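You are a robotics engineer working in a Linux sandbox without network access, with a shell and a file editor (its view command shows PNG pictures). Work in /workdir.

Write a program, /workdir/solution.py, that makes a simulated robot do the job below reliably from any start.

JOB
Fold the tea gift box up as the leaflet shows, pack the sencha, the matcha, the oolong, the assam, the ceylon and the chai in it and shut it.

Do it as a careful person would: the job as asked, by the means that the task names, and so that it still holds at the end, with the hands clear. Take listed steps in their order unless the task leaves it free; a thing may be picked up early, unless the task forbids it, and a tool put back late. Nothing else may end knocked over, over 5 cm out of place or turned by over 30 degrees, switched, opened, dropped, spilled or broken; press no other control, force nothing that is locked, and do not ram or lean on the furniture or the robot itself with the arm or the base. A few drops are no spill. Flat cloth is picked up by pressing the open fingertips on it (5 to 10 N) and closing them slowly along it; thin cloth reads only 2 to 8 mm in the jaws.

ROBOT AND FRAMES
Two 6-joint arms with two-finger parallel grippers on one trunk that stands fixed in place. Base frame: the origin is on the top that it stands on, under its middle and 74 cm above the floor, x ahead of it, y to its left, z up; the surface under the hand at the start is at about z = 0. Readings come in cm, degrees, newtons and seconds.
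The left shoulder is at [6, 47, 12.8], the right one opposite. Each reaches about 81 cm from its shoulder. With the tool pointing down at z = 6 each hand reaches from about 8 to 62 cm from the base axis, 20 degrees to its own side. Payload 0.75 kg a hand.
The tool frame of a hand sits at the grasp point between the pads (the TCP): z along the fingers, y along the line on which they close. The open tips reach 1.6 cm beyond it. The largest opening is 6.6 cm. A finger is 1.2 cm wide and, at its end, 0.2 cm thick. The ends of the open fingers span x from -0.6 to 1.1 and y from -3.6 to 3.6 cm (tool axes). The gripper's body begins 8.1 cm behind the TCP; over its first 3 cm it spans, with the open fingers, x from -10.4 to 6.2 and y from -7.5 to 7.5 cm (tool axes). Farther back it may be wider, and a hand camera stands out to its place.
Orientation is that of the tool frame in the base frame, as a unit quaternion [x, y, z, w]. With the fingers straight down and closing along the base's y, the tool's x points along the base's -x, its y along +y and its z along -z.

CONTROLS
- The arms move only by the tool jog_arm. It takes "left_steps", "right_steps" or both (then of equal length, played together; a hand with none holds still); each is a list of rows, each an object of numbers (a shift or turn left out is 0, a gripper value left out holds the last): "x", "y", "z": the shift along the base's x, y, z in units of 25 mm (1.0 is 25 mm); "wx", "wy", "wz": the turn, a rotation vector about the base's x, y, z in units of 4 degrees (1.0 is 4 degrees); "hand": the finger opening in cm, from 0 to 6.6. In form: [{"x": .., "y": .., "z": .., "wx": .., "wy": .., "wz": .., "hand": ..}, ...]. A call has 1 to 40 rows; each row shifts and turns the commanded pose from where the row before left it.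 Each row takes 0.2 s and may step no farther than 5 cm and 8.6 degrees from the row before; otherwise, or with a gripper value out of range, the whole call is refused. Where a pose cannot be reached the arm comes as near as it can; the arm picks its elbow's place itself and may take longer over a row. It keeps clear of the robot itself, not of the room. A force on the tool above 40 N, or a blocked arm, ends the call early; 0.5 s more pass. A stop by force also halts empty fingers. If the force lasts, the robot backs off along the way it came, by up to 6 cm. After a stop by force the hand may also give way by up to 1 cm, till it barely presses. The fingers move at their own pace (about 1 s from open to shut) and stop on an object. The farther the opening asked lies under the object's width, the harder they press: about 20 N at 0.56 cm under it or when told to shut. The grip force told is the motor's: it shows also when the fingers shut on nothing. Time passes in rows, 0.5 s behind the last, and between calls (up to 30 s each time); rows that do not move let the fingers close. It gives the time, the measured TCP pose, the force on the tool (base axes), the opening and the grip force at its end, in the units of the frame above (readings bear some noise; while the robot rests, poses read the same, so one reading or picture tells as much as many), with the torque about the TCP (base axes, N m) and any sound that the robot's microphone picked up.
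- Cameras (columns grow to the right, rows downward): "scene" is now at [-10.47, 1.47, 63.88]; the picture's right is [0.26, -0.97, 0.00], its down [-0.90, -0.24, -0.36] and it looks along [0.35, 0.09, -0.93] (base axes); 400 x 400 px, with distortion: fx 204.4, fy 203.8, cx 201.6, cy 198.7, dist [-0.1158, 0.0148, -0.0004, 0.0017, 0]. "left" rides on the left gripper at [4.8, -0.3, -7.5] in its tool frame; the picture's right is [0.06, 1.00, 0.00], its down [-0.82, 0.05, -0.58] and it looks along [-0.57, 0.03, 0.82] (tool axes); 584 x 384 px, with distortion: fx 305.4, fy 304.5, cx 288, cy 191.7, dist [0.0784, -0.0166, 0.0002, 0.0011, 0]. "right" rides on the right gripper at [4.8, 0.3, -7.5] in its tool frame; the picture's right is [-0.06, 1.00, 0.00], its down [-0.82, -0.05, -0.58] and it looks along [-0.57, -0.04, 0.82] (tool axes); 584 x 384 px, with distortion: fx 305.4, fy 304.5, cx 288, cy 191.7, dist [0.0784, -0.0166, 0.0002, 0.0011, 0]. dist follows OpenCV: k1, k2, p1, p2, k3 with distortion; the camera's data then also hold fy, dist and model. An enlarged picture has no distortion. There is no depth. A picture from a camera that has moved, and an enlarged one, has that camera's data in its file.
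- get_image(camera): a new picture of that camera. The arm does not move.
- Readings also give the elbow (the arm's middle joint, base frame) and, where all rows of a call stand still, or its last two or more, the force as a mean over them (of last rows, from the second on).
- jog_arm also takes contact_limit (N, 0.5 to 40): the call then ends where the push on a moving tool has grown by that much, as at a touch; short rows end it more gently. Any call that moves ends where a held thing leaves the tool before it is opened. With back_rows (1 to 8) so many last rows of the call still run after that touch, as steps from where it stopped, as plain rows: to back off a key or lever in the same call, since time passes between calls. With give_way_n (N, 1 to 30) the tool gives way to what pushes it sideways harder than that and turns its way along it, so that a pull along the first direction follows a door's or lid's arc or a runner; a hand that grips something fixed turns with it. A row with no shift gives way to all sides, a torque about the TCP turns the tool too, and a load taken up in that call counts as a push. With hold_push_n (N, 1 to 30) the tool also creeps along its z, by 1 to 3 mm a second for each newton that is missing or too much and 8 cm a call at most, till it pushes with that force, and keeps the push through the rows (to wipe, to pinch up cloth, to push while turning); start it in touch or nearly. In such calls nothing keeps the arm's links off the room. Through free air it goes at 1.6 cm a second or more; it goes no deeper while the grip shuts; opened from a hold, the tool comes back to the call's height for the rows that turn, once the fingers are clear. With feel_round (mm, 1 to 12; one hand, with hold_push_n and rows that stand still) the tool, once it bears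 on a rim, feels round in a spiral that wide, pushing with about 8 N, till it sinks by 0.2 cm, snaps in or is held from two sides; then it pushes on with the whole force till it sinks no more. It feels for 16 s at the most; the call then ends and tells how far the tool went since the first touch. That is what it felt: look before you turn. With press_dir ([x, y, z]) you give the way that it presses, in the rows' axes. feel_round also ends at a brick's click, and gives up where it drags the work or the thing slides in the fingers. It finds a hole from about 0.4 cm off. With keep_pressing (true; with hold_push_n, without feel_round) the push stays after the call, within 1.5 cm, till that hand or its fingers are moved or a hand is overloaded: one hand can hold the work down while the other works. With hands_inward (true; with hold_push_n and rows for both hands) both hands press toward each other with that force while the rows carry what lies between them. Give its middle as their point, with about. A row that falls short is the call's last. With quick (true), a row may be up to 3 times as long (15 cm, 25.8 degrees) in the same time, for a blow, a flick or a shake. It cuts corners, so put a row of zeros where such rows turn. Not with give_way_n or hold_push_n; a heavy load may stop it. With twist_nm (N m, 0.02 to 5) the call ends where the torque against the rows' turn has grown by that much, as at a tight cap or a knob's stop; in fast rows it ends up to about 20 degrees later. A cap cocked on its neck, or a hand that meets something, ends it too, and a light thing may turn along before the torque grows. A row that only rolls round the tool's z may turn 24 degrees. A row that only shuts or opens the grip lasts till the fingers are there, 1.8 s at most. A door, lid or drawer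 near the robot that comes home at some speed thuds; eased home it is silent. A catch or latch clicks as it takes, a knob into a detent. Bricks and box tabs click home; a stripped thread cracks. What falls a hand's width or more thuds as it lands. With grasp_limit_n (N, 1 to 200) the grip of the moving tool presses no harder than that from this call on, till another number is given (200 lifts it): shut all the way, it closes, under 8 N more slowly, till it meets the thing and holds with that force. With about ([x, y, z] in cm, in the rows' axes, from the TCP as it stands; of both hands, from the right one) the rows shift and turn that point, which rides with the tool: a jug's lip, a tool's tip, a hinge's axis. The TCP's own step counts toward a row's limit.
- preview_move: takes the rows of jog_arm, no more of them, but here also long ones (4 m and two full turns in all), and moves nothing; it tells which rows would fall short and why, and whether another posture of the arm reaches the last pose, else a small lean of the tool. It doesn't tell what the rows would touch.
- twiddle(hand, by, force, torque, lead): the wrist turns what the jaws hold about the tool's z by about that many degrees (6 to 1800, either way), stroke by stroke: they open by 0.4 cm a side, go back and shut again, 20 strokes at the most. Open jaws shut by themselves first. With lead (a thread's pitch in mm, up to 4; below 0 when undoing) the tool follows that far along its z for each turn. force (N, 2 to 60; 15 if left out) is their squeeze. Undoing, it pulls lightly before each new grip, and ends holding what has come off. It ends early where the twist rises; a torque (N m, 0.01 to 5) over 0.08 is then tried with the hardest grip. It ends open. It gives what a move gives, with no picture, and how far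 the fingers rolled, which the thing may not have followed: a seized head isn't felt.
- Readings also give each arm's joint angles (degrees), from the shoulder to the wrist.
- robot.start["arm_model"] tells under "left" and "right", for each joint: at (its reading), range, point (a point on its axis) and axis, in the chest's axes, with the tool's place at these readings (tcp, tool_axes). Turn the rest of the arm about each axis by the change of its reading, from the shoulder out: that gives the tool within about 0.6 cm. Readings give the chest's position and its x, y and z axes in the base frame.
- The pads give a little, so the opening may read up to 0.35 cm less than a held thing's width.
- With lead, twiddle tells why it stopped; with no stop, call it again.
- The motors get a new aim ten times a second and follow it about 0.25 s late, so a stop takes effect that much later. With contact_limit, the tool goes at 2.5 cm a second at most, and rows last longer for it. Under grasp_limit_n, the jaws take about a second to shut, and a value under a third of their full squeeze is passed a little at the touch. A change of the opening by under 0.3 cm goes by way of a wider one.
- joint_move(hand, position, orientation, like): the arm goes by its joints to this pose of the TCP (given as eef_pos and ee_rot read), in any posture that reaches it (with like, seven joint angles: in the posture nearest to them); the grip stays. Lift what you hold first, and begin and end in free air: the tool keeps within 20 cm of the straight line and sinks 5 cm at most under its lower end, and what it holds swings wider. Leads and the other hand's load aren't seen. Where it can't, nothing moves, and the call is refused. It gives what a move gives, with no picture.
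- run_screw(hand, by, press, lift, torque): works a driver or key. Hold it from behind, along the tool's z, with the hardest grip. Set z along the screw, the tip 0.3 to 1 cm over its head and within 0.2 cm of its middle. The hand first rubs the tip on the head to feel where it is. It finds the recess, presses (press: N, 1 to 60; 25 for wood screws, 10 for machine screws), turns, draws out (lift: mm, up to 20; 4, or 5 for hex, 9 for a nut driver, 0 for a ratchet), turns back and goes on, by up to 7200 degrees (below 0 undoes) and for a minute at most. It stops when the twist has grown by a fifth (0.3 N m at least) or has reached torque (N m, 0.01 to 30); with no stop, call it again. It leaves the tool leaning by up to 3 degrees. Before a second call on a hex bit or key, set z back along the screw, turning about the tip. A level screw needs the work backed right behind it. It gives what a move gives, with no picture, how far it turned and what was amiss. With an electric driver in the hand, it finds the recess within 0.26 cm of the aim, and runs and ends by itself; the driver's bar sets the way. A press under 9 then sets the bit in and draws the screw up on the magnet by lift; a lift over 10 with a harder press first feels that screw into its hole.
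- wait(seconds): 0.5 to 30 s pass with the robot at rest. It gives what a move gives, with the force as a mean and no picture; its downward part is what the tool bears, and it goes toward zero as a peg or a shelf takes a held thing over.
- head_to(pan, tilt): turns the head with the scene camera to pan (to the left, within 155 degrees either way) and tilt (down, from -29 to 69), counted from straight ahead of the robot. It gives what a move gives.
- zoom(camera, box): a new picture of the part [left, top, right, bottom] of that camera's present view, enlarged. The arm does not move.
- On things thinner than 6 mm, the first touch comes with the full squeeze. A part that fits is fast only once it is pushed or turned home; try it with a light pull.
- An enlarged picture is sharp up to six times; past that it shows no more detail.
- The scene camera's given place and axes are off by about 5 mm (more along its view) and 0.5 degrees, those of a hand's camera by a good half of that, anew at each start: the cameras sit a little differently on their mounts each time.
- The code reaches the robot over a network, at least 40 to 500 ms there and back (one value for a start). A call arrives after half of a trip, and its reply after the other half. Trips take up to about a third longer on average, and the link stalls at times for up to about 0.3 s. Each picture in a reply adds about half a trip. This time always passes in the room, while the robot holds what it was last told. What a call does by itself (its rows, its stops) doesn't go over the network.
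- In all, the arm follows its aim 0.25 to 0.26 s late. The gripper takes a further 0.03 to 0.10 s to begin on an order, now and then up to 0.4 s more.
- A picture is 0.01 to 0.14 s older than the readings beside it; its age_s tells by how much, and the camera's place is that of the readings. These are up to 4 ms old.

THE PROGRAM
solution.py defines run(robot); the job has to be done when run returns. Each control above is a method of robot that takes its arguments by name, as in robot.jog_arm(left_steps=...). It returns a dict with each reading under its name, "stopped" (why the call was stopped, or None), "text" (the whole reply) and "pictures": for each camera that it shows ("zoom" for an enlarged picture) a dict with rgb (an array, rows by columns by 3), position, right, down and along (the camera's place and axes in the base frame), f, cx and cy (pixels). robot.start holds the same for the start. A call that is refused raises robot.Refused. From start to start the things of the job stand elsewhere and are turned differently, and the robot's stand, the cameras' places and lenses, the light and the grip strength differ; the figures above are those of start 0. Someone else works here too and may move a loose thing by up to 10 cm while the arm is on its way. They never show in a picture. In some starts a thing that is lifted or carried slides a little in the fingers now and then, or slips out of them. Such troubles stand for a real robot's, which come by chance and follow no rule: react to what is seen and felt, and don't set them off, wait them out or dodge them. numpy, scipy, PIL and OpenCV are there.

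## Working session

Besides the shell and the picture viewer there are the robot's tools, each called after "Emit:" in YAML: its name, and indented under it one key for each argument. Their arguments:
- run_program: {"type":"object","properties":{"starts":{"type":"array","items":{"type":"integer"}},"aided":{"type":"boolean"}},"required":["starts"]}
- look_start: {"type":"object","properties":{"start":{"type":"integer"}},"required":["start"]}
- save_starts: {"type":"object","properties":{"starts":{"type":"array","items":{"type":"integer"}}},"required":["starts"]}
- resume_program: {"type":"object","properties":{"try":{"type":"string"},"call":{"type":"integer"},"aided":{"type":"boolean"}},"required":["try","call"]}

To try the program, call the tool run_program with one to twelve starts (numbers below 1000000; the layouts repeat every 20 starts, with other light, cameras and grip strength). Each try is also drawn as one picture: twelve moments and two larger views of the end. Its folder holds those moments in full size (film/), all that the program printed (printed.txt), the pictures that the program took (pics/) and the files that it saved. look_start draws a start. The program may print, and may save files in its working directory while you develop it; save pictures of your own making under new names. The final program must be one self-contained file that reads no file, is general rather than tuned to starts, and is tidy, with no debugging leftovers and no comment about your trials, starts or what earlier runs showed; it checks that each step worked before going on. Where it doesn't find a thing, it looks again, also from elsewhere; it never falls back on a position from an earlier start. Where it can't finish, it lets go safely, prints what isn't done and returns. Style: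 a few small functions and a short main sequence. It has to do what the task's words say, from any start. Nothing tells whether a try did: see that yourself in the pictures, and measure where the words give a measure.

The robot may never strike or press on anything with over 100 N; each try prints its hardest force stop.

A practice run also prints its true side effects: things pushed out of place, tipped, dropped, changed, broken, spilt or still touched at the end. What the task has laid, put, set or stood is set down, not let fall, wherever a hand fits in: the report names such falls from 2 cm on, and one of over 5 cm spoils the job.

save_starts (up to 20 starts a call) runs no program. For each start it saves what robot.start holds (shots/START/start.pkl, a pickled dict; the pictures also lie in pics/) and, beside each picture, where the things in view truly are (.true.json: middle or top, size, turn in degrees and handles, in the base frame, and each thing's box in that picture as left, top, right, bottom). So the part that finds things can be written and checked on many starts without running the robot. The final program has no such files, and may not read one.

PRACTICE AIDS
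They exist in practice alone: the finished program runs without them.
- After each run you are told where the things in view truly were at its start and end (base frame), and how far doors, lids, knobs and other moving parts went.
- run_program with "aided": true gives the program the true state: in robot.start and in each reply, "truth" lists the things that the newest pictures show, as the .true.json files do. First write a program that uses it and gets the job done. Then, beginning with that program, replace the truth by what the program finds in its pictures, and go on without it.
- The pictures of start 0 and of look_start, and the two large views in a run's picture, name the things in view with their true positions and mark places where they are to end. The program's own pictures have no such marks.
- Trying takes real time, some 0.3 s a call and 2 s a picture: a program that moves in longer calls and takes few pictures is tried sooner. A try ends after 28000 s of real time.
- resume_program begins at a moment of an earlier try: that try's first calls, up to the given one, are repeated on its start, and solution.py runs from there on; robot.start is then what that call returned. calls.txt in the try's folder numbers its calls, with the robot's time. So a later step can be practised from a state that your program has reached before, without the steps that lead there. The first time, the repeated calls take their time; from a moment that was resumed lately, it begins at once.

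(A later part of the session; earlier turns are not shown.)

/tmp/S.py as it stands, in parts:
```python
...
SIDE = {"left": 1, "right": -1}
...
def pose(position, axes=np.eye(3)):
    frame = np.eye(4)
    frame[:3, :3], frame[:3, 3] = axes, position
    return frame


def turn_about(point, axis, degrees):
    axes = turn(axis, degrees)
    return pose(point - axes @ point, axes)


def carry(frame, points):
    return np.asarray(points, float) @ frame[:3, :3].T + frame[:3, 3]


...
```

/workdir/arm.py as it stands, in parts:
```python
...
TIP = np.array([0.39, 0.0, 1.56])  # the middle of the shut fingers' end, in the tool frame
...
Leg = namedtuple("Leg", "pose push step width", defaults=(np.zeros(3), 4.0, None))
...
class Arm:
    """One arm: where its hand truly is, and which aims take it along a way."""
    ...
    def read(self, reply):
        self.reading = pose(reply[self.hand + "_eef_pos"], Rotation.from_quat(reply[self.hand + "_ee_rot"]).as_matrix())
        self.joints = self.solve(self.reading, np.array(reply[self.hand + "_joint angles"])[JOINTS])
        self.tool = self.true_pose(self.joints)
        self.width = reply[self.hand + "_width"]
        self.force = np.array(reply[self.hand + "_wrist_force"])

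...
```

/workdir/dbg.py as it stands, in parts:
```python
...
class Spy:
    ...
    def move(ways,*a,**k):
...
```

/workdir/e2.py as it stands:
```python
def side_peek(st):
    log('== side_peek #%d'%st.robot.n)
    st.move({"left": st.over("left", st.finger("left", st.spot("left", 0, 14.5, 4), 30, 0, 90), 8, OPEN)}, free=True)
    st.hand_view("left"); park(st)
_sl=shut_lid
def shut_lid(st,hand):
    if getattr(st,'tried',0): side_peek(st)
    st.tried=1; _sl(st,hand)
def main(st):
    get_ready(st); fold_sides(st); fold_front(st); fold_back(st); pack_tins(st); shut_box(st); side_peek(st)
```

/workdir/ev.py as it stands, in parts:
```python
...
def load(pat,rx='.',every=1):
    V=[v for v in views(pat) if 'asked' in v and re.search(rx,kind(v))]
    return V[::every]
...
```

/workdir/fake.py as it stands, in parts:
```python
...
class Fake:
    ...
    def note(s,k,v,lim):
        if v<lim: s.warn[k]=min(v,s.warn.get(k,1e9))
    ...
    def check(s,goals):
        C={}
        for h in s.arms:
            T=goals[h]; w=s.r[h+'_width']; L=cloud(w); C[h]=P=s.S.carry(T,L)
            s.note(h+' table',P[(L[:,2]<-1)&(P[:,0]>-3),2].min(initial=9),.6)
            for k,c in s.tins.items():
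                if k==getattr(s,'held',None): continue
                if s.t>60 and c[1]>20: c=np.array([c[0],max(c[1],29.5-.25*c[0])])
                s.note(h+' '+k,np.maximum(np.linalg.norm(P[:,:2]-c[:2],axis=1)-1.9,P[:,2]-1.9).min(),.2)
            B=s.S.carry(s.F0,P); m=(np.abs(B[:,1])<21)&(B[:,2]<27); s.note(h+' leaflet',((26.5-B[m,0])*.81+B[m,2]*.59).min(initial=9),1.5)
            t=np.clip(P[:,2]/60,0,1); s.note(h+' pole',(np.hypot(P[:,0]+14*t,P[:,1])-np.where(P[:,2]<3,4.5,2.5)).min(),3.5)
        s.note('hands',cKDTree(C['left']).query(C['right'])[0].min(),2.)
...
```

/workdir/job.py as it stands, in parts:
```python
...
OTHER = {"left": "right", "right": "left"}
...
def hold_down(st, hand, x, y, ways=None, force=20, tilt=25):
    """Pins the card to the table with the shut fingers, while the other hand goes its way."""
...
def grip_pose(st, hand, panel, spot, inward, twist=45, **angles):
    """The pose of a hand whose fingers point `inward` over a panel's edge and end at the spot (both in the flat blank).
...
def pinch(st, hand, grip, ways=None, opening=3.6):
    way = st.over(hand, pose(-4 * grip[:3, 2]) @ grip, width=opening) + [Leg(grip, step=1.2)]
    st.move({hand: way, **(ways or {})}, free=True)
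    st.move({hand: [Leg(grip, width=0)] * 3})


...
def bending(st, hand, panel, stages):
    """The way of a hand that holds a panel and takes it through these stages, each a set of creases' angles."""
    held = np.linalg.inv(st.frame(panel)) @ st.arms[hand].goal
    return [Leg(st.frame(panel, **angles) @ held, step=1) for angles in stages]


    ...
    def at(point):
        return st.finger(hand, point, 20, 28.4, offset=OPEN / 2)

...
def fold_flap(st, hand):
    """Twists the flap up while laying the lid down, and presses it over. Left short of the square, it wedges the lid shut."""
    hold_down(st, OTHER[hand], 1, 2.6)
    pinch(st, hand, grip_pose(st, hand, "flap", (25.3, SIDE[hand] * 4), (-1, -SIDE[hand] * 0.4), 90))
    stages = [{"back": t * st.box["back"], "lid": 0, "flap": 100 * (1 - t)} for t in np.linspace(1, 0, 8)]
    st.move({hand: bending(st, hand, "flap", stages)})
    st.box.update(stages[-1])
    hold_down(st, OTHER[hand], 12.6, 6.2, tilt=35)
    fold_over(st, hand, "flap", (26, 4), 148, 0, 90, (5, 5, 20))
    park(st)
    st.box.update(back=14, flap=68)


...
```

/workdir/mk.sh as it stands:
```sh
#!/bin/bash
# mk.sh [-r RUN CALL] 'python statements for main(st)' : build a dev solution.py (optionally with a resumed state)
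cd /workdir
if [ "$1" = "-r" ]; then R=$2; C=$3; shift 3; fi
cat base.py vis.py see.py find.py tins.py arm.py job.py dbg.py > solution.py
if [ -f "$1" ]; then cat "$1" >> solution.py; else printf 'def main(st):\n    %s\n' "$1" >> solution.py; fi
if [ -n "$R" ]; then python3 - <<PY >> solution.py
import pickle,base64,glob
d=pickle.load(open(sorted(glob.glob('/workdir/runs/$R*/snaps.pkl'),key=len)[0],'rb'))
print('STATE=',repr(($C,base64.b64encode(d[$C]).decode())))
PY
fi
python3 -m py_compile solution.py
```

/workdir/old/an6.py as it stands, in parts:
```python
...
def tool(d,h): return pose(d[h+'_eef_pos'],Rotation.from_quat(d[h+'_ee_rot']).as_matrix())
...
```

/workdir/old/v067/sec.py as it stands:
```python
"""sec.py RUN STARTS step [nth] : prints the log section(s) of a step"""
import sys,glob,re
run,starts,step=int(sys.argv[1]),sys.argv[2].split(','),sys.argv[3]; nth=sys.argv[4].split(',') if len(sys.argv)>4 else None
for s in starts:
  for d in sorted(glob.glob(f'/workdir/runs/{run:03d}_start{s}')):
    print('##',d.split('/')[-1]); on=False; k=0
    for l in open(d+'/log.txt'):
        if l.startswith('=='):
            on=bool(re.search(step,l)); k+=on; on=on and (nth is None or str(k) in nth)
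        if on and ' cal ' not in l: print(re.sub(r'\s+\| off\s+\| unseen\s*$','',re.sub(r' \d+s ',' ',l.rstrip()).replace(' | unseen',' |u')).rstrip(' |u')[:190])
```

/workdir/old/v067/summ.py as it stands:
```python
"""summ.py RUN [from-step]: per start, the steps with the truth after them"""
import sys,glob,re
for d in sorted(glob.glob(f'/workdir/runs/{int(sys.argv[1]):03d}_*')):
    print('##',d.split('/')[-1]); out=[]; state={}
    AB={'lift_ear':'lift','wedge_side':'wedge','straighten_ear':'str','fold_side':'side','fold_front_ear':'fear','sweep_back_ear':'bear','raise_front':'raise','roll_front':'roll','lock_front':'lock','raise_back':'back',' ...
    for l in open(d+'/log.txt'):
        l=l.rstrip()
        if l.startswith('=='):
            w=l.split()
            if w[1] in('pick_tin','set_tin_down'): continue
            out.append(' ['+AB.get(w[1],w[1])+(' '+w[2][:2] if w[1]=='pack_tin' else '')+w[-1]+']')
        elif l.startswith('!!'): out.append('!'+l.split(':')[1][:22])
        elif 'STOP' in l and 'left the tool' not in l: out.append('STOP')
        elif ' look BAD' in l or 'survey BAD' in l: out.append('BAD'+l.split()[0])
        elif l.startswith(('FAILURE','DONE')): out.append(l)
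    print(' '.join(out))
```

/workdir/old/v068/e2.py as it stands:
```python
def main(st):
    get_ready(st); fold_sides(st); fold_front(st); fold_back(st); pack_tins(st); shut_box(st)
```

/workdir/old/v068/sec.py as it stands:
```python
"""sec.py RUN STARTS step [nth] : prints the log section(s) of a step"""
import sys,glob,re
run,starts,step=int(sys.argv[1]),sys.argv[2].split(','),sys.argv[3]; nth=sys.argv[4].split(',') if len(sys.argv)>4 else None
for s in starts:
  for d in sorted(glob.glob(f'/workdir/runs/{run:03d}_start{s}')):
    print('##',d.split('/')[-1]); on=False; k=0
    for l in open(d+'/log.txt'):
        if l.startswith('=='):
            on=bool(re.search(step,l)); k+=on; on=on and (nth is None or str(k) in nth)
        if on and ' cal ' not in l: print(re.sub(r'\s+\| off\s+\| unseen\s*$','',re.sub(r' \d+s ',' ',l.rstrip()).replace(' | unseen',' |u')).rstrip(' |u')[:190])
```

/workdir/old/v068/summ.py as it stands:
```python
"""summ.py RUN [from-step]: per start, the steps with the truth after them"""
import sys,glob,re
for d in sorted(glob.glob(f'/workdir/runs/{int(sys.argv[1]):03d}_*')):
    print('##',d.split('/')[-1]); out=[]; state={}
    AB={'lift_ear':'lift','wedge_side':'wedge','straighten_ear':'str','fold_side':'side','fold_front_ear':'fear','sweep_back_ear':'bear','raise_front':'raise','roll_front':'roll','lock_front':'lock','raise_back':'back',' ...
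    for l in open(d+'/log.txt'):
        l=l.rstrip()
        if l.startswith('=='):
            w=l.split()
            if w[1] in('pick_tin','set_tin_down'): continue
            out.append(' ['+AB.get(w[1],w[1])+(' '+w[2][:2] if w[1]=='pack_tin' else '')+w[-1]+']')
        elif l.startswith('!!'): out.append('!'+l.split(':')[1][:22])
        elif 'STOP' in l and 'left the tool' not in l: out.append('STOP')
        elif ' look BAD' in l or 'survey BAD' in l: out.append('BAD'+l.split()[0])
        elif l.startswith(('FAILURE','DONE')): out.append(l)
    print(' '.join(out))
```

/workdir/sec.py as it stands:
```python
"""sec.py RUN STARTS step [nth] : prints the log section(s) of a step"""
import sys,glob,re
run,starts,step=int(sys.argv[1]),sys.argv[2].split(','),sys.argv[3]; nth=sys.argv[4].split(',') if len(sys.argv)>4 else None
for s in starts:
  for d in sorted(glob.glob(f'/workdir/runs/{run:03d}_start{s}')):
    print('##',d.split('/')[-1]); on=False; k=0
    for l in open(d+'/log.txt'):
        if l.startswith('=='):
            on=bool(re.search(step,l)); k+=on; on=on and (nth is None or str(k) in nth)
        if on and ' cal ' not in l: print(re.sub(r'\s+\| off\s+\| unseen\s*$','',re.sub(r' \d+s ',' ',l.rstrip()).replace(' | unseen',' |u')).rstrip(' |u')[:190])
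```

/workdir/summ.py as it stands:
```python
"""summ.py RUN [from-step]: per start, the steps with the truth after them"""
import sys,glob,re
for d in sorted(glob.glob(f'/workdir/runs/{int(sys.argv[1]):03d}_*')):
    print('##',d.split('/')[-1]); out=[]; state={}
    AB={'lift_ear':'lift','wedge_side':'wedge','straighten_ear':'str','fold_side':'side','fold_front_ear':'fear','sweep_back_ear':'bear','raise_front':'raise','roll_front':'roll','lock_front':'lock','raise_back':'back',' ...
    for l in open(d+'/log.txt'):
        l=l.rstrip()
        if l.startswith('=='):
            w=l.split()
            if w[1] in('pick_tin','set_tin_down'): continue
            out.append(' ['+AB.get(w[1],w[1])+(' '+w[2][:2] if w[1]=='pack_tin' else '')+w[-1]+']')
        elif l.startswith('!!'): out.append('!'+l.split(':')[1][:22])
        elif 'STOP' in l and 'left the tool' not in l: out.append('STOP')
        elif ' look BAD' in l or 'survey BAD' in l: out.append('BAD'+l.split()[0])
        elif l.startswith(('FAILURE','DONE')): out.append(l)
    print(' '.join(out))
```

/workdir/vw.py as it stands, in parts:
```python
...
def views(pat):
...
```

```bash
cd /workdir; python3 summ.py 069 | cut -c1-900; python3 sec.py 069 8 'raise_back|fold_flap|fold_wing|back_off' | cut -c1-170 | head -70
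```

```text
## 069_start0
 [wedge#11]  [lift#11]  [str#25]  [side#29]  [seesaw#36]  [side#48]  [fear#58]  [fear#67]  [raise#76]  [roll#88]  [lock#95]  [bear#108]  [bear#114]  [back#121]  [flap#131]  [wing#140]  [wing#149]  [tin se#161]  [tin ma#174]  [tin oo#189]  [tin as#204]  [tin ce#217]  [tin ch#232]  [shut#247]  [side_peek#280] DONE
## 069_start1
 [wedge#11]  [lift#11]  [str#25]  [side#29]  [seesaw#36]  [side#48]  [fear#59]  [fear#68]  [raise#77]  [roll#92]  [lock#99]  [bear#110]  [bear#116]  [back#123]  [flap#135]  [wing#144]  [wing#153]  [tin se#165]  [tin ma#180]  [tin oo#195]  [tin as#210]  [tin ce#225]  [tin ch#240]  [shut#255]  [side_peek#287] DONE
## 069_start12
 [wedge#11]  [lift#11]  [str#24]  [side#28]  [seesaw#37]  [side#49]  [fear#59]  [fear#68]  [raise#77]  [roll#91]  [lock#99]  [bear#112]  [bear#118]  [back#124]  [flap#136]  [wing#145]  [wing#154]  [tin se#166] ! a move was stopped  [back_off#170]  [tin ma#195]  [tin oo#211]  [tin as#226]  [tin ce#239]  [tin ch#252]  [shut#267]  [side_peek#298] DONE
## 069_start15
 [wedge#11]  [lift#11]  [str#24]  [side#28]  [seesaw#37]  [side#49]  [fear#59]  [fear#68]  [raise#77]  [roll#89]  [lock#96]  [bear#109]  [bear#115]  [back#121]  [flap#133]  [wing#142]  [wing#150]  [tin se#162]  [tin ma#175]  [tin oo#190]  [tin as#205]  [tin ce#220]  [tin ch#235]  [shut#250]  [side_peek#283] DONE
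## 069_start2
 [wedge#11]  [lift#11]  [lift#19] BAD#26 BAD#32  [str#32]  [side#36]  [seesaw#43]  [side#55]  [fear#66]  [fear#75]  [raise#85]  [roll#97]  [lock#105]  [bear#118]  [bear#124]  [back#130]  [flap#142]  [wing#152]  [wing#159]  [tin se#169]  [tin ma#184]  [tin oo#199]  [tin as#214]  [tin ce#229]  [tin ch#244]  [shut#259]  [side_peek#292] DONE
## 069_start3
 [wedge#11]  [lift#11]  [str#24]  [side#28]  [seesaw#36]  [side#48]  [fear#58]  [fear#67]  [raise#76]  [roll#88]  [lock#95]  [bear#108]  [bear#112]  [back#119]  [flap#131]  [wing#140]  [wing#149]  [tin se#161]  [tin ma#176]  [tin oo#191]  [tin as#206]  [tin ce#219]  [tin ch#234]  [shut#249]  [side_peek#280] DONE
## 069_start4
 [wedge#11]  [lift#11]  [str#25]  [side#29]  [seesaw#36]  [side#48]  [fear#58]  [fear#67]  [raise#76]  [roll#91]  [lock#99]  [bear#112]  [bear#118]  [back#124]  [flap#136]  [wing#146]  [wing#155]  [tin se#168] ! a move was stopped  [back_off#172]  [tin ma#195]  [tin oo#208]  [tin as#223]  [tin ce#238]  [tin ch#253]  [shut#268]  [side_peek#300] DONE
## 069_start6
 [wedge#11]  [lift#11]  [str#25]  [side#29]  [seesaw#36]  [side#48]  [fear#58]  [fear#67]  [raise#76]  [roll#88]  [lock#95]  [bear#106]  [bear#110]  [back#116]  [flap#126]  [wing#135]  [wing#143]  [tin se#153]  [tin ma#168]  [tin oo#183]  [tin as#198]  [tin ce#213]  [tin ch#228]  [shut#243]  [side_peek#275] DONE
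## 069_start7
 [wedge#11]  [lift#11]  [str#24]  [side#28]  [seesaw#36]  [side#48]  [fear#59]  [fear#68]  [raise#78]  [roll#92]  [lock#99]  [bear#112]  [bear#118]  [back#123]  [flap#135]  [flap#144] STOP ! a move was stopped  [back_off#146]  [flap#152]  [wing#161]  [wing#172] BAD#181  [wing#181] BAD#190 FAILURE the right wing panel won't fold
## 069_start8
 [wedge#11]  [lift#11]  [str#24]  [side#28]  [seesaw#36]  [side#48]  [fear#58]  [fear#67]  [raise#76]  [roll#88]  [lock#95]  [bear#106]  [bear#110]  [back#116]  [flap#128]  [flap#137] STOP ! a move was stopped  [back_off#139]  [flap#145] ! a move was stopped  [back_off#147] FAILURE the flap panel won't fold
## 069_start8
== raise_back right #116
#117  l -6.2,4.8,3.0 e 0.1,-0.0,0.2 F -0,0,3 w3.6 | r 20.6,-35.0,12.4 e 0.2,-0.4,0.4 F 3,3,-1
#118  l -6.4,4.9,2.8 e -0.1,0.0,0.0 F 0,0,5 w0.9 | inner=93
#119  l -7.1,4.8,3.1 e -0.0,-0.1,0.3 F 2,-4,-1 w0.9 | r 19.1,-12.3,1.9 e 0.2,0.1,-0.1 F 1,1,2 | x=13.5 yaw=-16 rim=87
#120  r 19.1,-12.3,1.8 e 0.2,0.1,-0.2 F 1,1,3
#121  r 19.3,-12.3,1.8 e 0.3,0.1,-0.2 F 1,1,3
#122  r 18.4,-9.5,1.2 e 0.6,0.1,0.2 F -2,-5,2
#123  l -6.2,4.8,3.1 e 0.1,-0.0,0.3 F -3,3,0 w0.9 | x=13.9 y=14.9 lid=9
#125  r 17.8,-14.6,3.0 e 0.4,-0.0,-0.0 F 2,6,-3 | x=13.7
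#126  l -6.1,0.4,7.2 e 0.1,-0.1,0.2 F 0,-1,-4 w2.5 | y=10.4 yaw=-6
#127  l 5.0,21.5,12.1 e 0.1,0.1,0.1 F -4,-0,-2 w2.5 | r 20.5,-34.8,12.6 e 0.1,-0.2,0.6 F 3,5,-1 | lid=0 back=38
#128 look q0.73  | off lid=-2 back=-2
== fold_flap left #128
#129  r 1.2,-2.7,0.5 e 0.2,-0.1,0.2 F 0,3,19
#130  l 23.7,5.6,11.1 e 1.8,1.6,0.1 F 22,0,11 w3.5 | x=13.3 yaw=-4
#131  l 23.5,5.7,10.9 e 1.7,1.7,-0.0 F 12,2,6 | x=13.1 yaw=-3 back=33
#132  l 22.5,4.0,1.2 e -0.6,-0.0,-0.8 F 6,-5,-2 | lid=-4 back=6
#133  r 13.3,-6.3,0.6 e 0.7,-0.1,0.3 F -0,-3,20 | y=10.1 yaw=-2 lid=0 back=14
#134  l 19.5,3.9,2.0 e -0.4,-0.1,-0.3 F -6,3,0 w3.2
#135  l 21.6,4.0,6.4 e -0.3,0.0,-0.5 F -7,5,-0 w3.2
#136  l 7.8,24.7,12.0 e -0.5,-0.0,0.0 F 5,-2,-1 w3.2 | r 14.2,-33.3,12.4 e 0.4,-0.2,0.4 F 4,4,0 | x=12.8 y=9.8 yaw=-3 back=16
#137 look q0.79  | off x=0.1
== fold_flap left #137
#138  r 1.2,-2.6,0.5 e 0.2,0.0,0.2 F 1,3,18
  STOP stopped in row 18 (left hand): the arm was blocked; the commanded pose is now the measured one
   ['the left wrist leant on something, up to 13 N']
#139  l 28.4,3.3,9.0 e 0.0,0.0,0.0 F -9,4,2 w3.6
!! fold_flap left: a move was stopped
== back_off left #139
  TEXT ['left hand out of reach, approached as far as the arm can: row 5 (row 5: joint 2, 5 at its end (1 is at the shoulder); short by 1.7 cm and 7.0 degrees)']
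#140  l 29.3,3.0,14.1 e 0.0,0.0,0.0 F -2,0,3 w5.6
#141  r 3.5,-5.3,7.2 e 0.5,-0.2,-0.2 F 2,7,-3 w3.2 | x=12.6 y=8.5 yaw=-2 back=18
#142  l 10.2,25.3,11.7 e -0.2,0.4,-0.3 F 5,-1,1 w5.6 | r 12.9,-32.9,13.1 e 0.1,0.1,1.1 F 4,4,-0 w3.2
#145 look q0.76  | off back=-2
== fold_flap left #145
#146  r 1.1,-2.6,0.5 e 0.1,0.0,0.2 F 1,1,26 | y=8.8
  TEXT ['left hand out of reach, approached as far as the arm can: row 16 (row 16: joint 2, 5 at its end (1 is at the shoulder); short by 1.2 cm and 2.0 degrees)']
   ['the left wrist leant on something, up to 21 N']
#147  l 27.6,4.9,7.1 e 0.0,0.0,0.0 F 4,-2,5 w3.6
!! fold_flap left: a move was stopped
== back_off left #147
  TEXT ['left hand out of reach, approached as far as the arm can: row 5 (row 5: joint 2, 5 at its end (1 is at the shoulder); short by 1.2 cm and 5.0 degrees)']
   ['the left wrist leant on something, up to 17 N']
#148  l 28.6,4.0,10.6 e 0.0,0.0,0.0 F -9,3,1 w5.6
#149  r 3.3,-6.8,4.3 e 0.3,-1.6,-3.0 F 2,7,-2 w3.2 | x=12.9 y=4.9 LBE=93
#150  l 10.9,26.5,12.3 e 0.0,0.4,0.3 F 5,-2,1 w5.6 | r 12.7,-33.4,9.6 e -0.0,-1.5,-2.4 F 4,4,-0 w3.2
#153 look q0.76  | off x=0.1 |u flap=2 back=16
FAILURE the flap panel won't fold
```

```bash
cd /workdir; for s in 0 1 2 3 4 6 7 8 12 15; do python3 sec.py 069 $s 'fold_flap' 1 | sed -n '1p;4,6p' | cut -c1-130; done; grep -h "leant" runs/069_*/log.txt | sort | uniq -c; python3 - <<'E'
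from vw import *
last={}
for v in views('069_*'):
    t=v['things'].get('box leaflet')
    if t:
        p=(round(t['centre'][0],1),round(t['centre'][1],1),round(t['yaw']))
        if last.get(v['run'])!=p: print(v['run'],v['n'],v['step'],p); last[v['run']]=p
E
```

```text
## 069_start0
#133  l 21.7,3.9,9.6 e -0.1,-0.1,-1.5 F 11,-5,-2 w3.6
#134  l 21.6,3.8,9.7 e -0.1,-0.2,-1.4 F 7,-4,-0 w0.2 | yaw=-6 flap=2 back=33
#135  l 23.4,4.0,2.0 e 0.3,0.0,-0.1 F 8,-6,-1 w0.2 | x=13.8 flap=95 back=4
## 069_start1
#137  l 21.2,3.8,10.2 e -0.2,-0.2,-1.4 F 11,-5,-2 w3.5
#138  l 21.1,3.8,10.3 e -0.4,-0.2,-1.2 F 8,-5,0 w0.2 | back=36
#139  l 23.3,4.1,1.8 e 0.3,0.1,-0.2 F 9,-5,-0 w0.2 | flap=95 back=4
## 069_start2
#144  l 21.5,3.6,10.1 e -0.2,-0.4,-1.1 F 12,-5,-1 w3.5
#145  l 21.4,3.7,10.3 e -0.3,-0.3,-0.9 F 12,-6,0 w0.2 | back=35
#146  l 23.2,3.9,2.1 e 0.2,-0.1,0.1 F 8,-5,-2 w0.2 | flap=96 back=3
## 069_start3
#133  l 21.6,3.8,9.7 e 0.0,-0.2,-1.6 F 11,-5,-3 w3.5
#134  l 21.4,3.9,10.0 e -0.2,-0.1,-1.3 F 0,-1,0 w0.2 | flap=2 back=34
#135  l 23.3,4.1,1.8 e 0.2,0.1,-0.3 F 8,-5,0 w0.2 | flap=96 back=3
## 069_start4
#138  r 0.9,-2.6,0.4 e -0.1,-0.0,0.1 F -1,-3,18
#139  l 21.6,3.5,10.3 e 0.1,-0.5,-1.1 F 12,-6,-1 w3.5
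#140  l 21.5,3.6,10.5 e -0.0,-0.4,-0.9 F 13,-6,-0 w0.2 | back=36
## 069_start6
#128  l 21.6,4.2,10.0 e 0.0,0.2,-1.4 F 12,-6,-1 w3.5
#129  l 21.5,4.1,10.2 e 0.0,0.1,-1.2 F 6,-2,-1 w0.2 | flap=2 back=34
#130  l 23.3,4.1,1.9 e 0.3,0.1,-0.2 F 8,-4,-1 w0.2 | flap=96 back=3
## 069_start7
   ['the left wrist leant on something, up to 5 N']
#137  l 23.7,5.6,11.1 e 2.1,1.6,-0.1 F 22,1,9 w3.5 | x=13.1 yaw=-4 flap=4 back=36
#138  l 23.6,5.8,10.9 e 1.9,1.8,-0.3 F 17,-0,7 | x=12.9 flap=6 back=30
## 069_start8
#130  l 23.7,5.6,11.1 e 1.8,1.6,0.1 F 22,0,11 w3.5 | x=13.3 yaw=-4
#131  l 23.5,5.7,10.9 e 1.7,1.7,-0.0 F 12,2,6 | x=13.1 yaw=-3 back=33
#132  l 22.5,4.0,1.2 e -0.6,-0.0,-0.8 F 6,-5,-2 | lid=-4 back=6
## 069_start12
#138  l 21.8,3.8,10.4 e 0.2,-0.2,-1.0 F 12,-5,-2 w3.5
#139  l 21.6,3.9,10.6 e 0.1,-0.1,-0.7 F 12,-5,0 w0.2 | back=35
#140  l 23.3,4.1,1.8 e 0.2,0.1,-0.2 F 8,-4,0 w0.2 | flap=99
## 069_start15
#135  l 21.4,3.7,10.3 e -0.1,-0.3,-1.2 F 12,-6,-2 w3.6
#136  l 21.3,3.8,10.4 e -0.1,-0.2,-1.1 F 4,-2,-0 w0.2 | flap=2 back=35
#137  l 23.2,4.2,1.9 e 0.2,0.2,-0.1 F 8,-5,-1 w0.2 | yaw=-5 flap=96 back=3
      1    ['the left wrist leant on something, up to 11 N']
      1    ['the left wrist leant on something, up to 13 N']
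      1    ['the left wrist leant on something, up to 17 N']
      1    ['the left wrist leant on something, up to 19 N']
      1    ['the left wrist leant on something, up to 21 N']
      1    ['the left wrist leant on something, up to 5 N']
```

View /workdir/runs/069_start8/film.png

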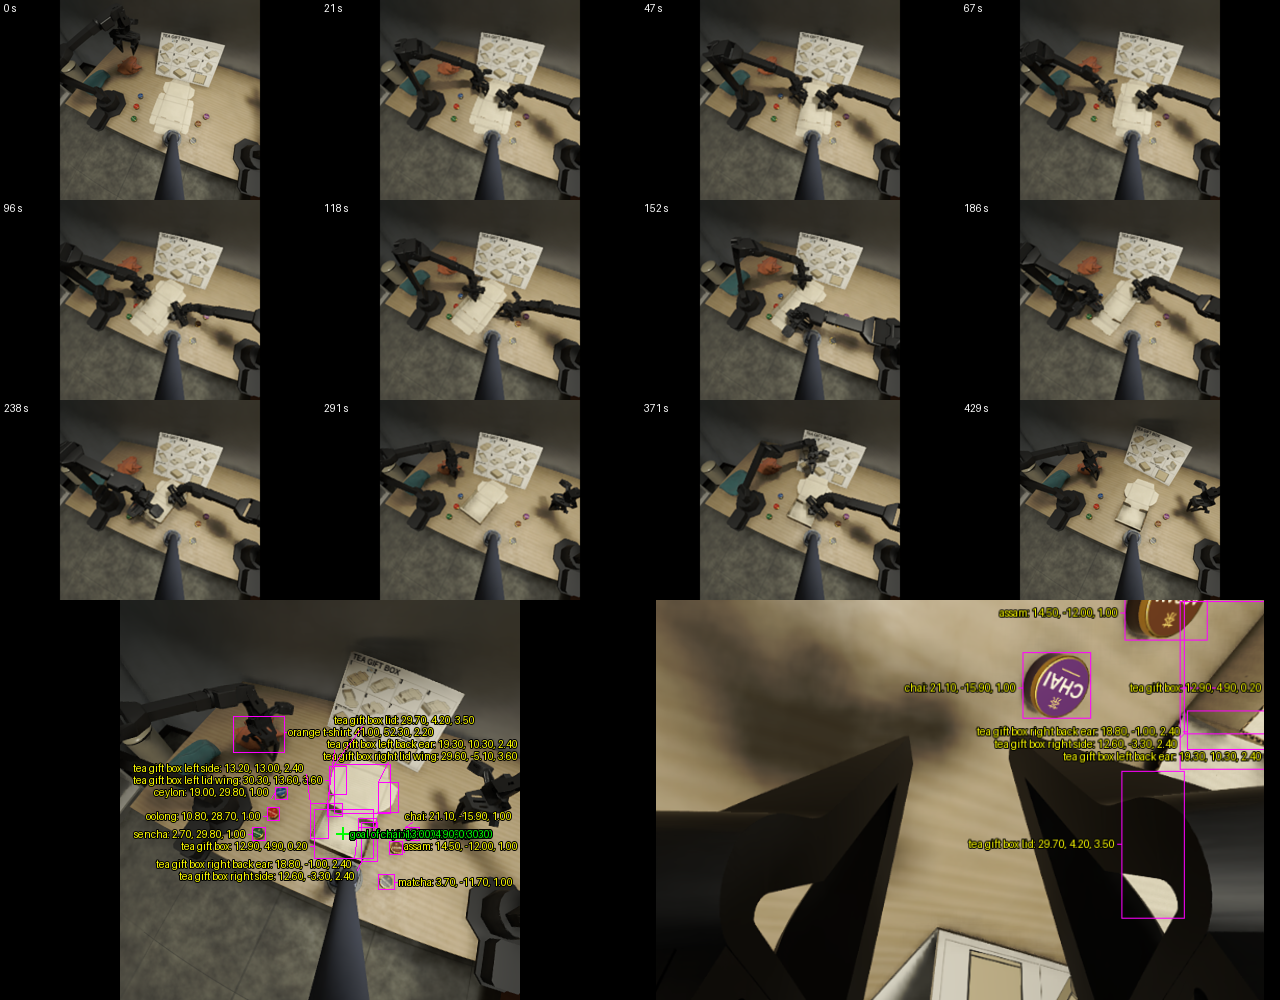

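```bash
cd /workdir; ls runs/069_start12/film; python3 - <<'E'
import glob,cv2,numpy as np
for s in (12,0,2):
    fs=sorted(glob.glob(f'runs/069_start{s}/film/*scene*.png')) or sorted(glob.glob(f'runs/069_start{s}/film/*.png'))
    ims=[cv2.imread(f) for f in fs]
    print(s,len(ims),ims[0].shape)
    g=[cv2.cvtColor(i,cv2.COLOR_BGR2GRAY) for i in ims if i.shape==ims[0].shape]
    H=g[0].shape[0]; k=H/400
    y0,y1,x0,x1=[int(k*v) for v in (85,125,270,325)]
    T=g[0][y0:y1,x0:x1]
    for f,i in zip(fs,g):
        r=cv2.matchTemplate(i[y0-20:y1+20,x0-20:x1+20],T,cv2.TM_CCOEFF_NORMED); _,m,_,at=cv2.minMaxLoc(r); print('  ',f.split('/')[-1],round(m,2),at[0]-20,at[1]-20)
E
grep -E "^==|^#[0-9]+ [0-9]+s" runs/069_start12/log.txt | awk '/^==/{n=$0;getline;print n,$2}' | tr '\n' ';' | cut -c1-1200
```

```text
00_0s.png
01_34s.png
02_58s.png
03_88s.png
04_115s.png
05_154s.png
06_194s.png
07_248s.png
08_314s.png
09_396s.png
10_490s.png
11_604s.png
12 12 (400, 640, 3)
   00_0s.png 1.0 0 0
   01_34s.png 0.66 2 -18
   02_58s.png 0.94 -5 -2
   03_88s.png 0.73 -4 -18
   04_115s.png 0.72 -4 -19
   05_154s.png 0.61 -3 -20
   06_194s.png 0.92 -7 -1
   07_248s.png 0.93 -6 -1
   08_314s.png 0.85 -6 -1
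   09_396s.png 0.54 -1 -20
   10_490s.png 0.92 -4 -3
   11_604s.png 0.92 -4 -3
0 12 (400, 640, 3)
   00_0s.png 1.0 0 0
   01_22s.png 0.71 0 0
   02_50s.png 0.8 -6 -2
   03_88s.png 0.92 -6 -1
   04_119s.png 0.81 -2 1
   05_154s.png 0.57 20 6
   06_199s.png 0.94 -2 1
   07_263s.png 0.94 -2 1
   08_336s.png 0.67 -2 -17
   09_454s.png 0.92 3 -4
   10_562s.png 0.84 3 -4
   11_684s.png 0.91 3 -4
2 12 (400, 640, 3)
   00_0s.png 1.0 0 0
   01_26s.png 0.45 1 -15
   02_54s.png 0.48 -6 -2
   03_80s.png 0.4 -3 -20
   04_109s.png 0.41 -5 -20
   05_139s.png 0.44 13 -20
   06_189s.png 0.78 -8 -2
   07_246s.png 0.82 -8 -2
   08_312s.png 0.41 -6 -16
   09_397s.png 0.47 20 1
   10_493s.png 0.86 -3 -7
   11_605s.png 0.81 -2 -7
== wedge_side left #11 lift_ear;== straighten_ear left #24 42s;== fold_side left #28 53s;== seesaw right #37 74s;== fold_side right #49 103s;== fold_front_ear right #59 124s;== fold_front_ear left #68 154s;== raise_front left #77 184s;== roll_front left #91 222s;== lock_front left #99 242s;== sweep_back_ear right #112 270s;== sweep_back_ear left #118 288s;== raise_back right #124 305s;== fold_flap left #136 335s;== fold_wing right #145 360s;== fold_wing left #154 382s;== pack_tin sencha #166 pick_tin;== back_off left #170 410s;== pick_tin left #178 421s;== set_tin_down left #187 426s;== pack_tin matcha #195 pick_tin;== set_tin_down right #201 446s;== pack_tin oolong #211 pick_tin;== set_tin_down left #216 466s;== pack_tin assam #226 pick_tin;== set_tin_down right #231 490s;== pack_tin ceylon #239 pick_tin;== set_tin_down left #244 512s;== pack_tin chai #252 pick_tin;== set_tin_down right #257 530s;== shut_lid right #267 546s;== side_peek #298 600s;
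```

```bash
cd /workdir; cat > /tmp/g.py <<'E'
import sys,pickle,numpy as np
sys.path.insert(0,'/workdir'); import solution as S
np.set_printoptions(precision=1,suppress=True,linewidth=200)
for s,n in ((8,130),(7,137),(12,138),(0,133)):
    d=pickle.load(open(f'/workdir/runs/069_start{s}/snaps.pkl','rb'))
    st,arms,true,_=pickle.loads(d[n]); a=S.Arm.__new__(S.Arm); a.__dict__.update(arms['left'])
    Fi=np.linalg.inv(st['flat'])
    print(s,'joints',a.joints,'wish',a.wish,'diff',a.joints-a.wish); 
    frame=np.eye(4)
    for axis,point,angle in zip(a.axes,a.points,a.joints-a.zero):
        p=S.carry(Fi,S.carry(frame,point)); print('   ',p,'clear %.1f'%((26.5-p[0])*.81+p[2]*.59)); frame=frame@S.turn_about(point,axis,angle)
    print('  tool',S.carry(Fi,a.tool[:3,3]),'x',Fi[:3,:3]@a.tool[:3,0],'y',Fi[:3,:3]@a.tool[:3,1],'z',Fi[:3,:3]@a.tool[:3,2])
    for q in ((-10.4,0,-8.1),(-10.4,0,-12),(6.2,0,-8),(0,7.5,-8.1),(0,-7.5,-8.1),(0,5.2,-11),(0,-5.2,-11)):
        p=S.carry(Fi@a.tool,q); print('     ',q,p,'clear %.1f'%((26.5-p[0])*.81+p[2]*.59))
print(a.range)
E
python3 /tmp/g.py | head -70; ls runs/069_start8/film
```

```text
8 joints [ 27.5  45.1  58.   48.2 111.3 -50.2] wish [ 30.5  45.2  58.4  48.3 112.  -51.5] diff [-3.  -0.2 -0.3 -0.1 -0.6  1.3]
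    [-7.3 42.5  8. ] clear 32.1
    [-7.3 42.5 12.8] clear 35.0
    [14.2 28.9 29.8] clear 27.5
    [30.7 18.6 25.2] clear 11.5
    [39.  13.4 23. ] clear 3.5
    [30.7 10.  17.5] clear 6.9
  tool [22.7  6.6 12. ] x [-0.2  1.  -0.2] y [ 0.6 -0.1 -0.8] z [-0.8 -0.3 -0.5]
      (-10.4, 0, -8.1) [31.2 -1.1 18.5] clear 7.1
      (-10.4, 0, -12) [34.3  0.  20.6] clear 5.9
      (6.2, 0, -8) [27.7 14.8 15.1] clear 7.9
      (0, 7.5, -8.1) [33.4  8.5 10.3] clear 0.5
      (0, -7.5, -8.1) [24.7  9.2 22.5] clear 14.7
      (0, 5.2, -11) [34.4  9.4 13.7] clear 1.7
      (0, -5.2, -11) [28.3 10.  22.2] clear 11.6
7 joints [ 28.8  46.4  55.5  47.8 112.  -47.1] wish [ 32.   45.9  56.4  47.7 112.4 -48.5] diff [-3.2  0.5 -0.9  0.2 -0.4  1.4]
    [-5.7 41.6  8. ] clear 30.8
    [-5.7 41.6 12.8] clear 33.6
    [15.4 26.7 29.2] clear 26.2
    [31.4 15.5 25. ] clear 10.8
    [39.4  9.8 23. ] clear 3.1
    [31.1  6.9 17.4] clear 6.6
  tool [23.   4.7 12. ] x [-0.2  1.  -0.2] y [ 0.6 -0.1 -0.8] z [-0.8 -0.3 -0.6]
      (-10.4, 0, -8.1) [31.2 -3.2 18.7] clear 7.2
      (-10.4, 0, -12) [34.3 -2.2 20.8] clear 6.0
      (6.2, 0, -8) [28.3 12.8 15.2] clear 7.5
      (0, 7.5, -8.1) [33.8  6.3 10.4] clear 0.2
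      (0, -7.5, -8.1) [25.   7.4 22.6] clear 14.5
      (0, 5.2, -11) [34.8  7.2 13.9] clear 1.5
      (0, -5.2, -11) [28.7  8.  22.3] clear 11.4
12 joints [ 30.3  48.2  53.2  48.  116.4 -46.5] wish [ 30.2  46.3  54.7  48.2 116.3 -47. ] diff [ 0.2  1.8 -1.5 -0.2  0.2  0.5]
    [-15.   37.5   8. ] clear 38.3
    [-15.   37.5  12.8] clear 41.2
    [ 9.  26.7 28.4] clear 30.9
    [26.9 18.6 24.4] clear 14.1
    [35.8 14.6 22.5] clear 5.7
    [27.7 10.6 17.2] clear 9.2
  tool [19.6  5.8 11.3] x [-0.3  0.9 -0.2] y [ 0.6  0.  -0.8] z [-0.7 -0.4 -0.6]
      (-10.4, 0, -8.1) [28.8 -0.9 18. ] clear 8.7
      (-10.4, 0, -12) [31.8  0.5 20.1] clear 7.6
      (6.2, 0, -8) [23.8 14.5 14.5] clear 10.8
      (0, 7.5, -8.1) [30.1  8.8  9.8] clear 2.8
      (0, -7.5, -8.1) [21.3  8.7 21.9] clear 17.1
      (0, 5.2, -11) [30.9  9.9 13.2] clear 4.2
      (0, -5.2, -11) [24.8  9.8 21.6] clear 14.1
0 joints [ 32.7  47.1  57.1  43.8 111.2 -48.8] wish [ 32.3  45.5  57.   44.5 112.  -49.8] diff [ 0.3  1.6  0.1 -0.7 -0.8  1. ]
    [-11.1  34.3   8. ] clear 35.2
    [-11.1  34.3  12.8] clear 38.0
    [11.2 21.  28.9] clear 29.4
    [27.8 11.  24. ] clear 13.1
    [36.1  6.  21.5] clear 4.9
    [28.   3.  15.6] clear 8.0
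  tool [20.5  0.1 10.5] x [-0.3  1.  -0.2] y [ 0.6 -0.  -0.8] z [-0.8 -0.3 -0.5]
      (-10.4, 0, -8.1) [29.4 -7.3 16.8] clear 7.5
      (-10.4, 0, -12) [32.4 -6.1 18.9] clear 6.4
      (6.2, 0, -8) [25.2  8.5 13.7] clear 9.2
      (0, 7.5, -8.1) [31.1  2.6  8.8] clear 1.4
      (0, -7.5, -8.1) [22.5  2.6 21. ] clear 15.7
      (0, 5.2, -11) [32.1  3.5 12.3] clear 2.7
      (0, -5.2, -11) [26.1  3.5 20.8] clear 12.6
[[-175.  175.]
 [-104.   70.]
 [  15.  178.]
 [-175.  175.]
 [-105.  126.]
 [-175.  175.]]
00_0s.png
01_21s.png
02_47s.png
03_67s.png
04_96s.png
05_118s.png
06_152s.png
07_186s.png
08_238s.png
09_291s.png
10_371s.png
11_429s.png
```

```bash
cd /workdir; python3 - <<'E'
s=open('job.py').read()
def rep(a,b):
    global s
    assert s.count(a)==1,(s.count(a),a)
    s=s.replace(a,b)
rep('''    hold_down(st, OTHER[hand], 1, 2.6)
    pinch(st, hand, grip_pose(st, hand, "flap", (25.3, SIDE[hand] * 4), (-1, -SIDE[hand] * 0.4), 90))
    stages = [{"back": t * st.box["back"], "lid": 0, "flap": 100 * (1 - t)} for t in np.linspace(1, 0, 8)]
    st.move({hand: bending(st, hand, "flap", stages)})
    st.box.update(stages[-1])
''','''    back, spot = st.box["back"], (25.3, SIDE[hand] * 4)
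    steep = max(st.box["flap"], 65 - back)  # a flatter hand would lean on the leaflet
    grips = [grip_pose(st, hand, "flap", spot, (-1, -SIDE[hand] * 0.4), 90, back=b, lid=0, flap=flap)
             for b, flap in np.linspace((back, steep), (0, 100), 8)]
    face = st.frame("lid")[:3, 2]
    gap = face @ (carry(st.frame("flap"), (*spot, 0)) - carry(grips[0], TIP))
    hold_down(st, OTHER[hand], 1, 2.6)
    pinch(st, hand, pose(gap * face) @ grips[0], opening=4.8)
    st.move({hand: [Leg(grip, step=1) for grip in grips[1:]]})
    st.box.update(back=0, lid=0, flap=100)
''')
open('job.py','w').write(s)
s=open('fake.py').read()
rep('''            t=np.clip(P[:,2]/60,0,1)''','''            W=s.S.carry(s.F0@T,(0,0,-21)); s.note(h+' WRIST-leaflet',(26.5-W[0])*.81+W[2]*.59+max(0,abs(W[1])-21),9)
            t=np.clip(P[:,2]/60,0,1)''')
open('fake.py','w').write(s)
E
./mk.sh e2.py; python3 fake.py 8 15 4 2>&1 | cut -c1-200 | grep -E "leaflet|flap|time|rror"; python3 sec.py 069 12,4 'pick_tin|back_off' 1,2 | cut -c1-220; python3 sec.py 069 7 'fold_wing' | cut -c1-150 | head -30
```

```text
  fold_over:862<fold_flap:1139 hands 1.9;
time 621 []
  fold_over:862<fold_flap:1139 hands 1.9;
time 620 []
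  fold_over:862<fold_flap:1139 hands 1.9;
  bring_lid_over:1182<shut_lid:1198 left jump -25.6; right leaflet 1.2;
  bring_lid_over:1185<shut_lid:1198 right leaflet 1.2;
  bring_lid_over:1186<shut_lid:1198 right leaflet 1.3;
time 620 []
## 069_start12
== pick_tin left #166
#168  l -8.3,20.4,4.1 e 0.3,0.2,0.4 F -0,0,1 w5.6
  TEXT ["left hand out of reach, approached as far as the arm can: row 2 (row 2: the arm would meet the robot's body; short by 0.8 cm and 0.0 degrees)"]
#170  l -8.3,20.6,2.7 e 0.0,0.0,0.0 F -0,-0,3 w5.6
!! pick_tin left: a move was stopped
== back_off left #170
#171  l -8.5,20.8,10.1 e -0.0,0.4,-0.1 F 0,-0,-3
#172  r 17.2,-33.8,20.3 e 0.5,-0.1,0.2 F 1,1,-3 w3.2
#173  l 8.2,25.6,11.8 e -0.2,0.2,-0.2 F -4,1,-3 | r 15.7,-32.0,12.2 e 0.5,0.2,0.2 F 1,-0,2 w3.2
#176  l 8.3,25.8,11.9 e -0.2,0.4,-0.1 F -2,1,-1 | r 15.5,-32.0,11.6 e 0.3,0.2,-0.4 F -0,-1,2 w3.2
#177 look q0.72  | off
#178 survey  se(-8.7,20.6) ma(-4.2,-21.2) oo(-0.4,20.8) as(4.2,-19.4) ce(6.1,17.5) ch(11.9,-21.1)
## 069_start4
== pick_tin left #168
#170  l -10.9,19.8,3.9 e 0.8,0.2,0.3 F -0,-0,2 w5.6
  TEXT ["left hand out of reach, approached as far as the arm can: row 2 (row 2: the arm would meet the robot's body; short by 0.7 cm and 0.0 degrees)"]
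#172  l -10.8,19.8,2.6 e 0.0,0.0,0.0 F -1,-1,4 w5.6
!! pick_tin left: a move was stopped
== back_off left #172
#173  l -11.0,20.0,10.0 e 0.1,0.5,-0.1 F -0,-0,-4
#174  r 17.0,-34.4,20.1 e 0.3,-0.0,0.2 F 0,1,-3 w3.2
#175  l 9.1,25.6,11.7 e -0.4,0.3,-0.3 F -4,1,-3 | r 15.4,-32.3,12.1 e 0.2,0.1,0.1 F 1,1,3 w3.2
#178  l 9.2,25.6,11.8 e -0.3,0.4,-0.2 F -3,-0,-1 | r 15.3,-32.4,11.5 e 0.1,0.0,-0.5 F -1,0,2 w3.2
#179 look q0.74  | off back=-2
#180 survey  se(-11.8,19.6) ma(-6.7,-21.9) oo(-1.1,20.3) as(-0.0,-21.3) ce(7.2,20.2) ch(8.1,-18.7)
## 069_start7
== fold_wing right #161
#162  r 16.4,-11.7,1.3 e 0.2,0.2,-0.3 F -0,0,3 w3.2
#163  r 16.4,-11.7,1.3 e 0.2,0.1,-0.4 F 3,2,1 w3.2
#164  r 16.4,-11.7,1.2 e 0.2,0.1,-0.4 F 5,5,0 w3.2
#165  r 16.2,-9.6,1.7 e 0.0,-0.2,0.1 F -3,-5,1 w3.2
#166  l 14.6,3.0,0.5 e -0.4,-0.0,0.2 F -2,6,32
#167  r 15.9,-4.2,0.8 e -0.1,-0.4,-0.6 F 2,3,9 w3.1
#168  r 17.1,-6.5,5.1 e -0.2,-0.6,-0.7 F 0,2,-4 w3.2
#169  l 11.7,26.3,11.7 e -0.2,0.2,-0.3 F 6,-3,0 | r 13.5,-32.4,12.1 e -0.5,-0.5,0.1 F 3,4,-1 w3.2 | yaw=0
#172 look q0.47  | off x=-0.2 y=0.3 yaw=-2
== fold_wing right #172
#173  r 15.9,-12.1,1.6 e -0.3,-0.2,-0.0 F 1,0,2 w3.2
#174  r 15.9,-12.0,1.5 e -0.3,-0.1,-0.2 F 0,-1,3 w3.2
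#175  r 15.9,-11.9,1.4 e -0.3,-0.1,-0.3 F -4,-5,1 w3.2
#176  r 16.6,-9.4,1.9 e 0.4,0.0,0.3 F -4,-5,2 w3.2 | x=11.6
#177  l 14.6,2.9,0.5 e -0.4,-0.1,0.2 F -1,3,29
#178  r 16.2,-4.2,0.8 e 0.2,-0.3,-0.6 F -2,-3,4 w3.2
#179  r 17.5,-6.1,5.5 e 0.2,-0.3,-0.4 F 1,1,-4 w3.2
#180  l 11.9,26.0,12.0 e -0.4,0.1,0.0 F 4,-2,0 | r 13.8,-32.4,12.4 e 0.3,-0.3,0.4 F 4,4,0 w3.2 | y=7.8 yaw=1
#181 look BAD q0.46  | off x=-0.2 y=0.3 yaw=-2 RW=8 back=-13
== fold_wing right #181
#182  r 16.5,-12.0,2.0 e 0.3,-0.2,0.4 F 1,1,2 w3.2
#183  r 16.4,-11.9,1.7 e 0.2,-0.1,0.0 F -1,-1,2 w3.2
#184  r 16.2,-11.9,1.4 e -0.0,-0.1,-0.2 F -2,-4,1 w3.2
#185  r 16.5,-9.2,1.8 e 0.3,0.2,0.2 F -4,-5,1 w3.2
#186  l 14.8,3.0,0.4 e -0.2,0.0,0.1 F -3,6,28
#187  r 16.1,-4.0,0.8 e 0.1,-0.1,-0.6 F 2,1,6 w3.2
#188  r 17.4,-6.1,5.5 e 0.2,-0.2,-0.3 F 2,3,-3 w3.2
#189  l 12.7,25.6,11.9 e -0.1,0.2,-0.1 F 5,-3,-0 | r 13.6,-32.7,12.5 e 0.3,-0.1,0.5 F 4,4,0 w3.2
```

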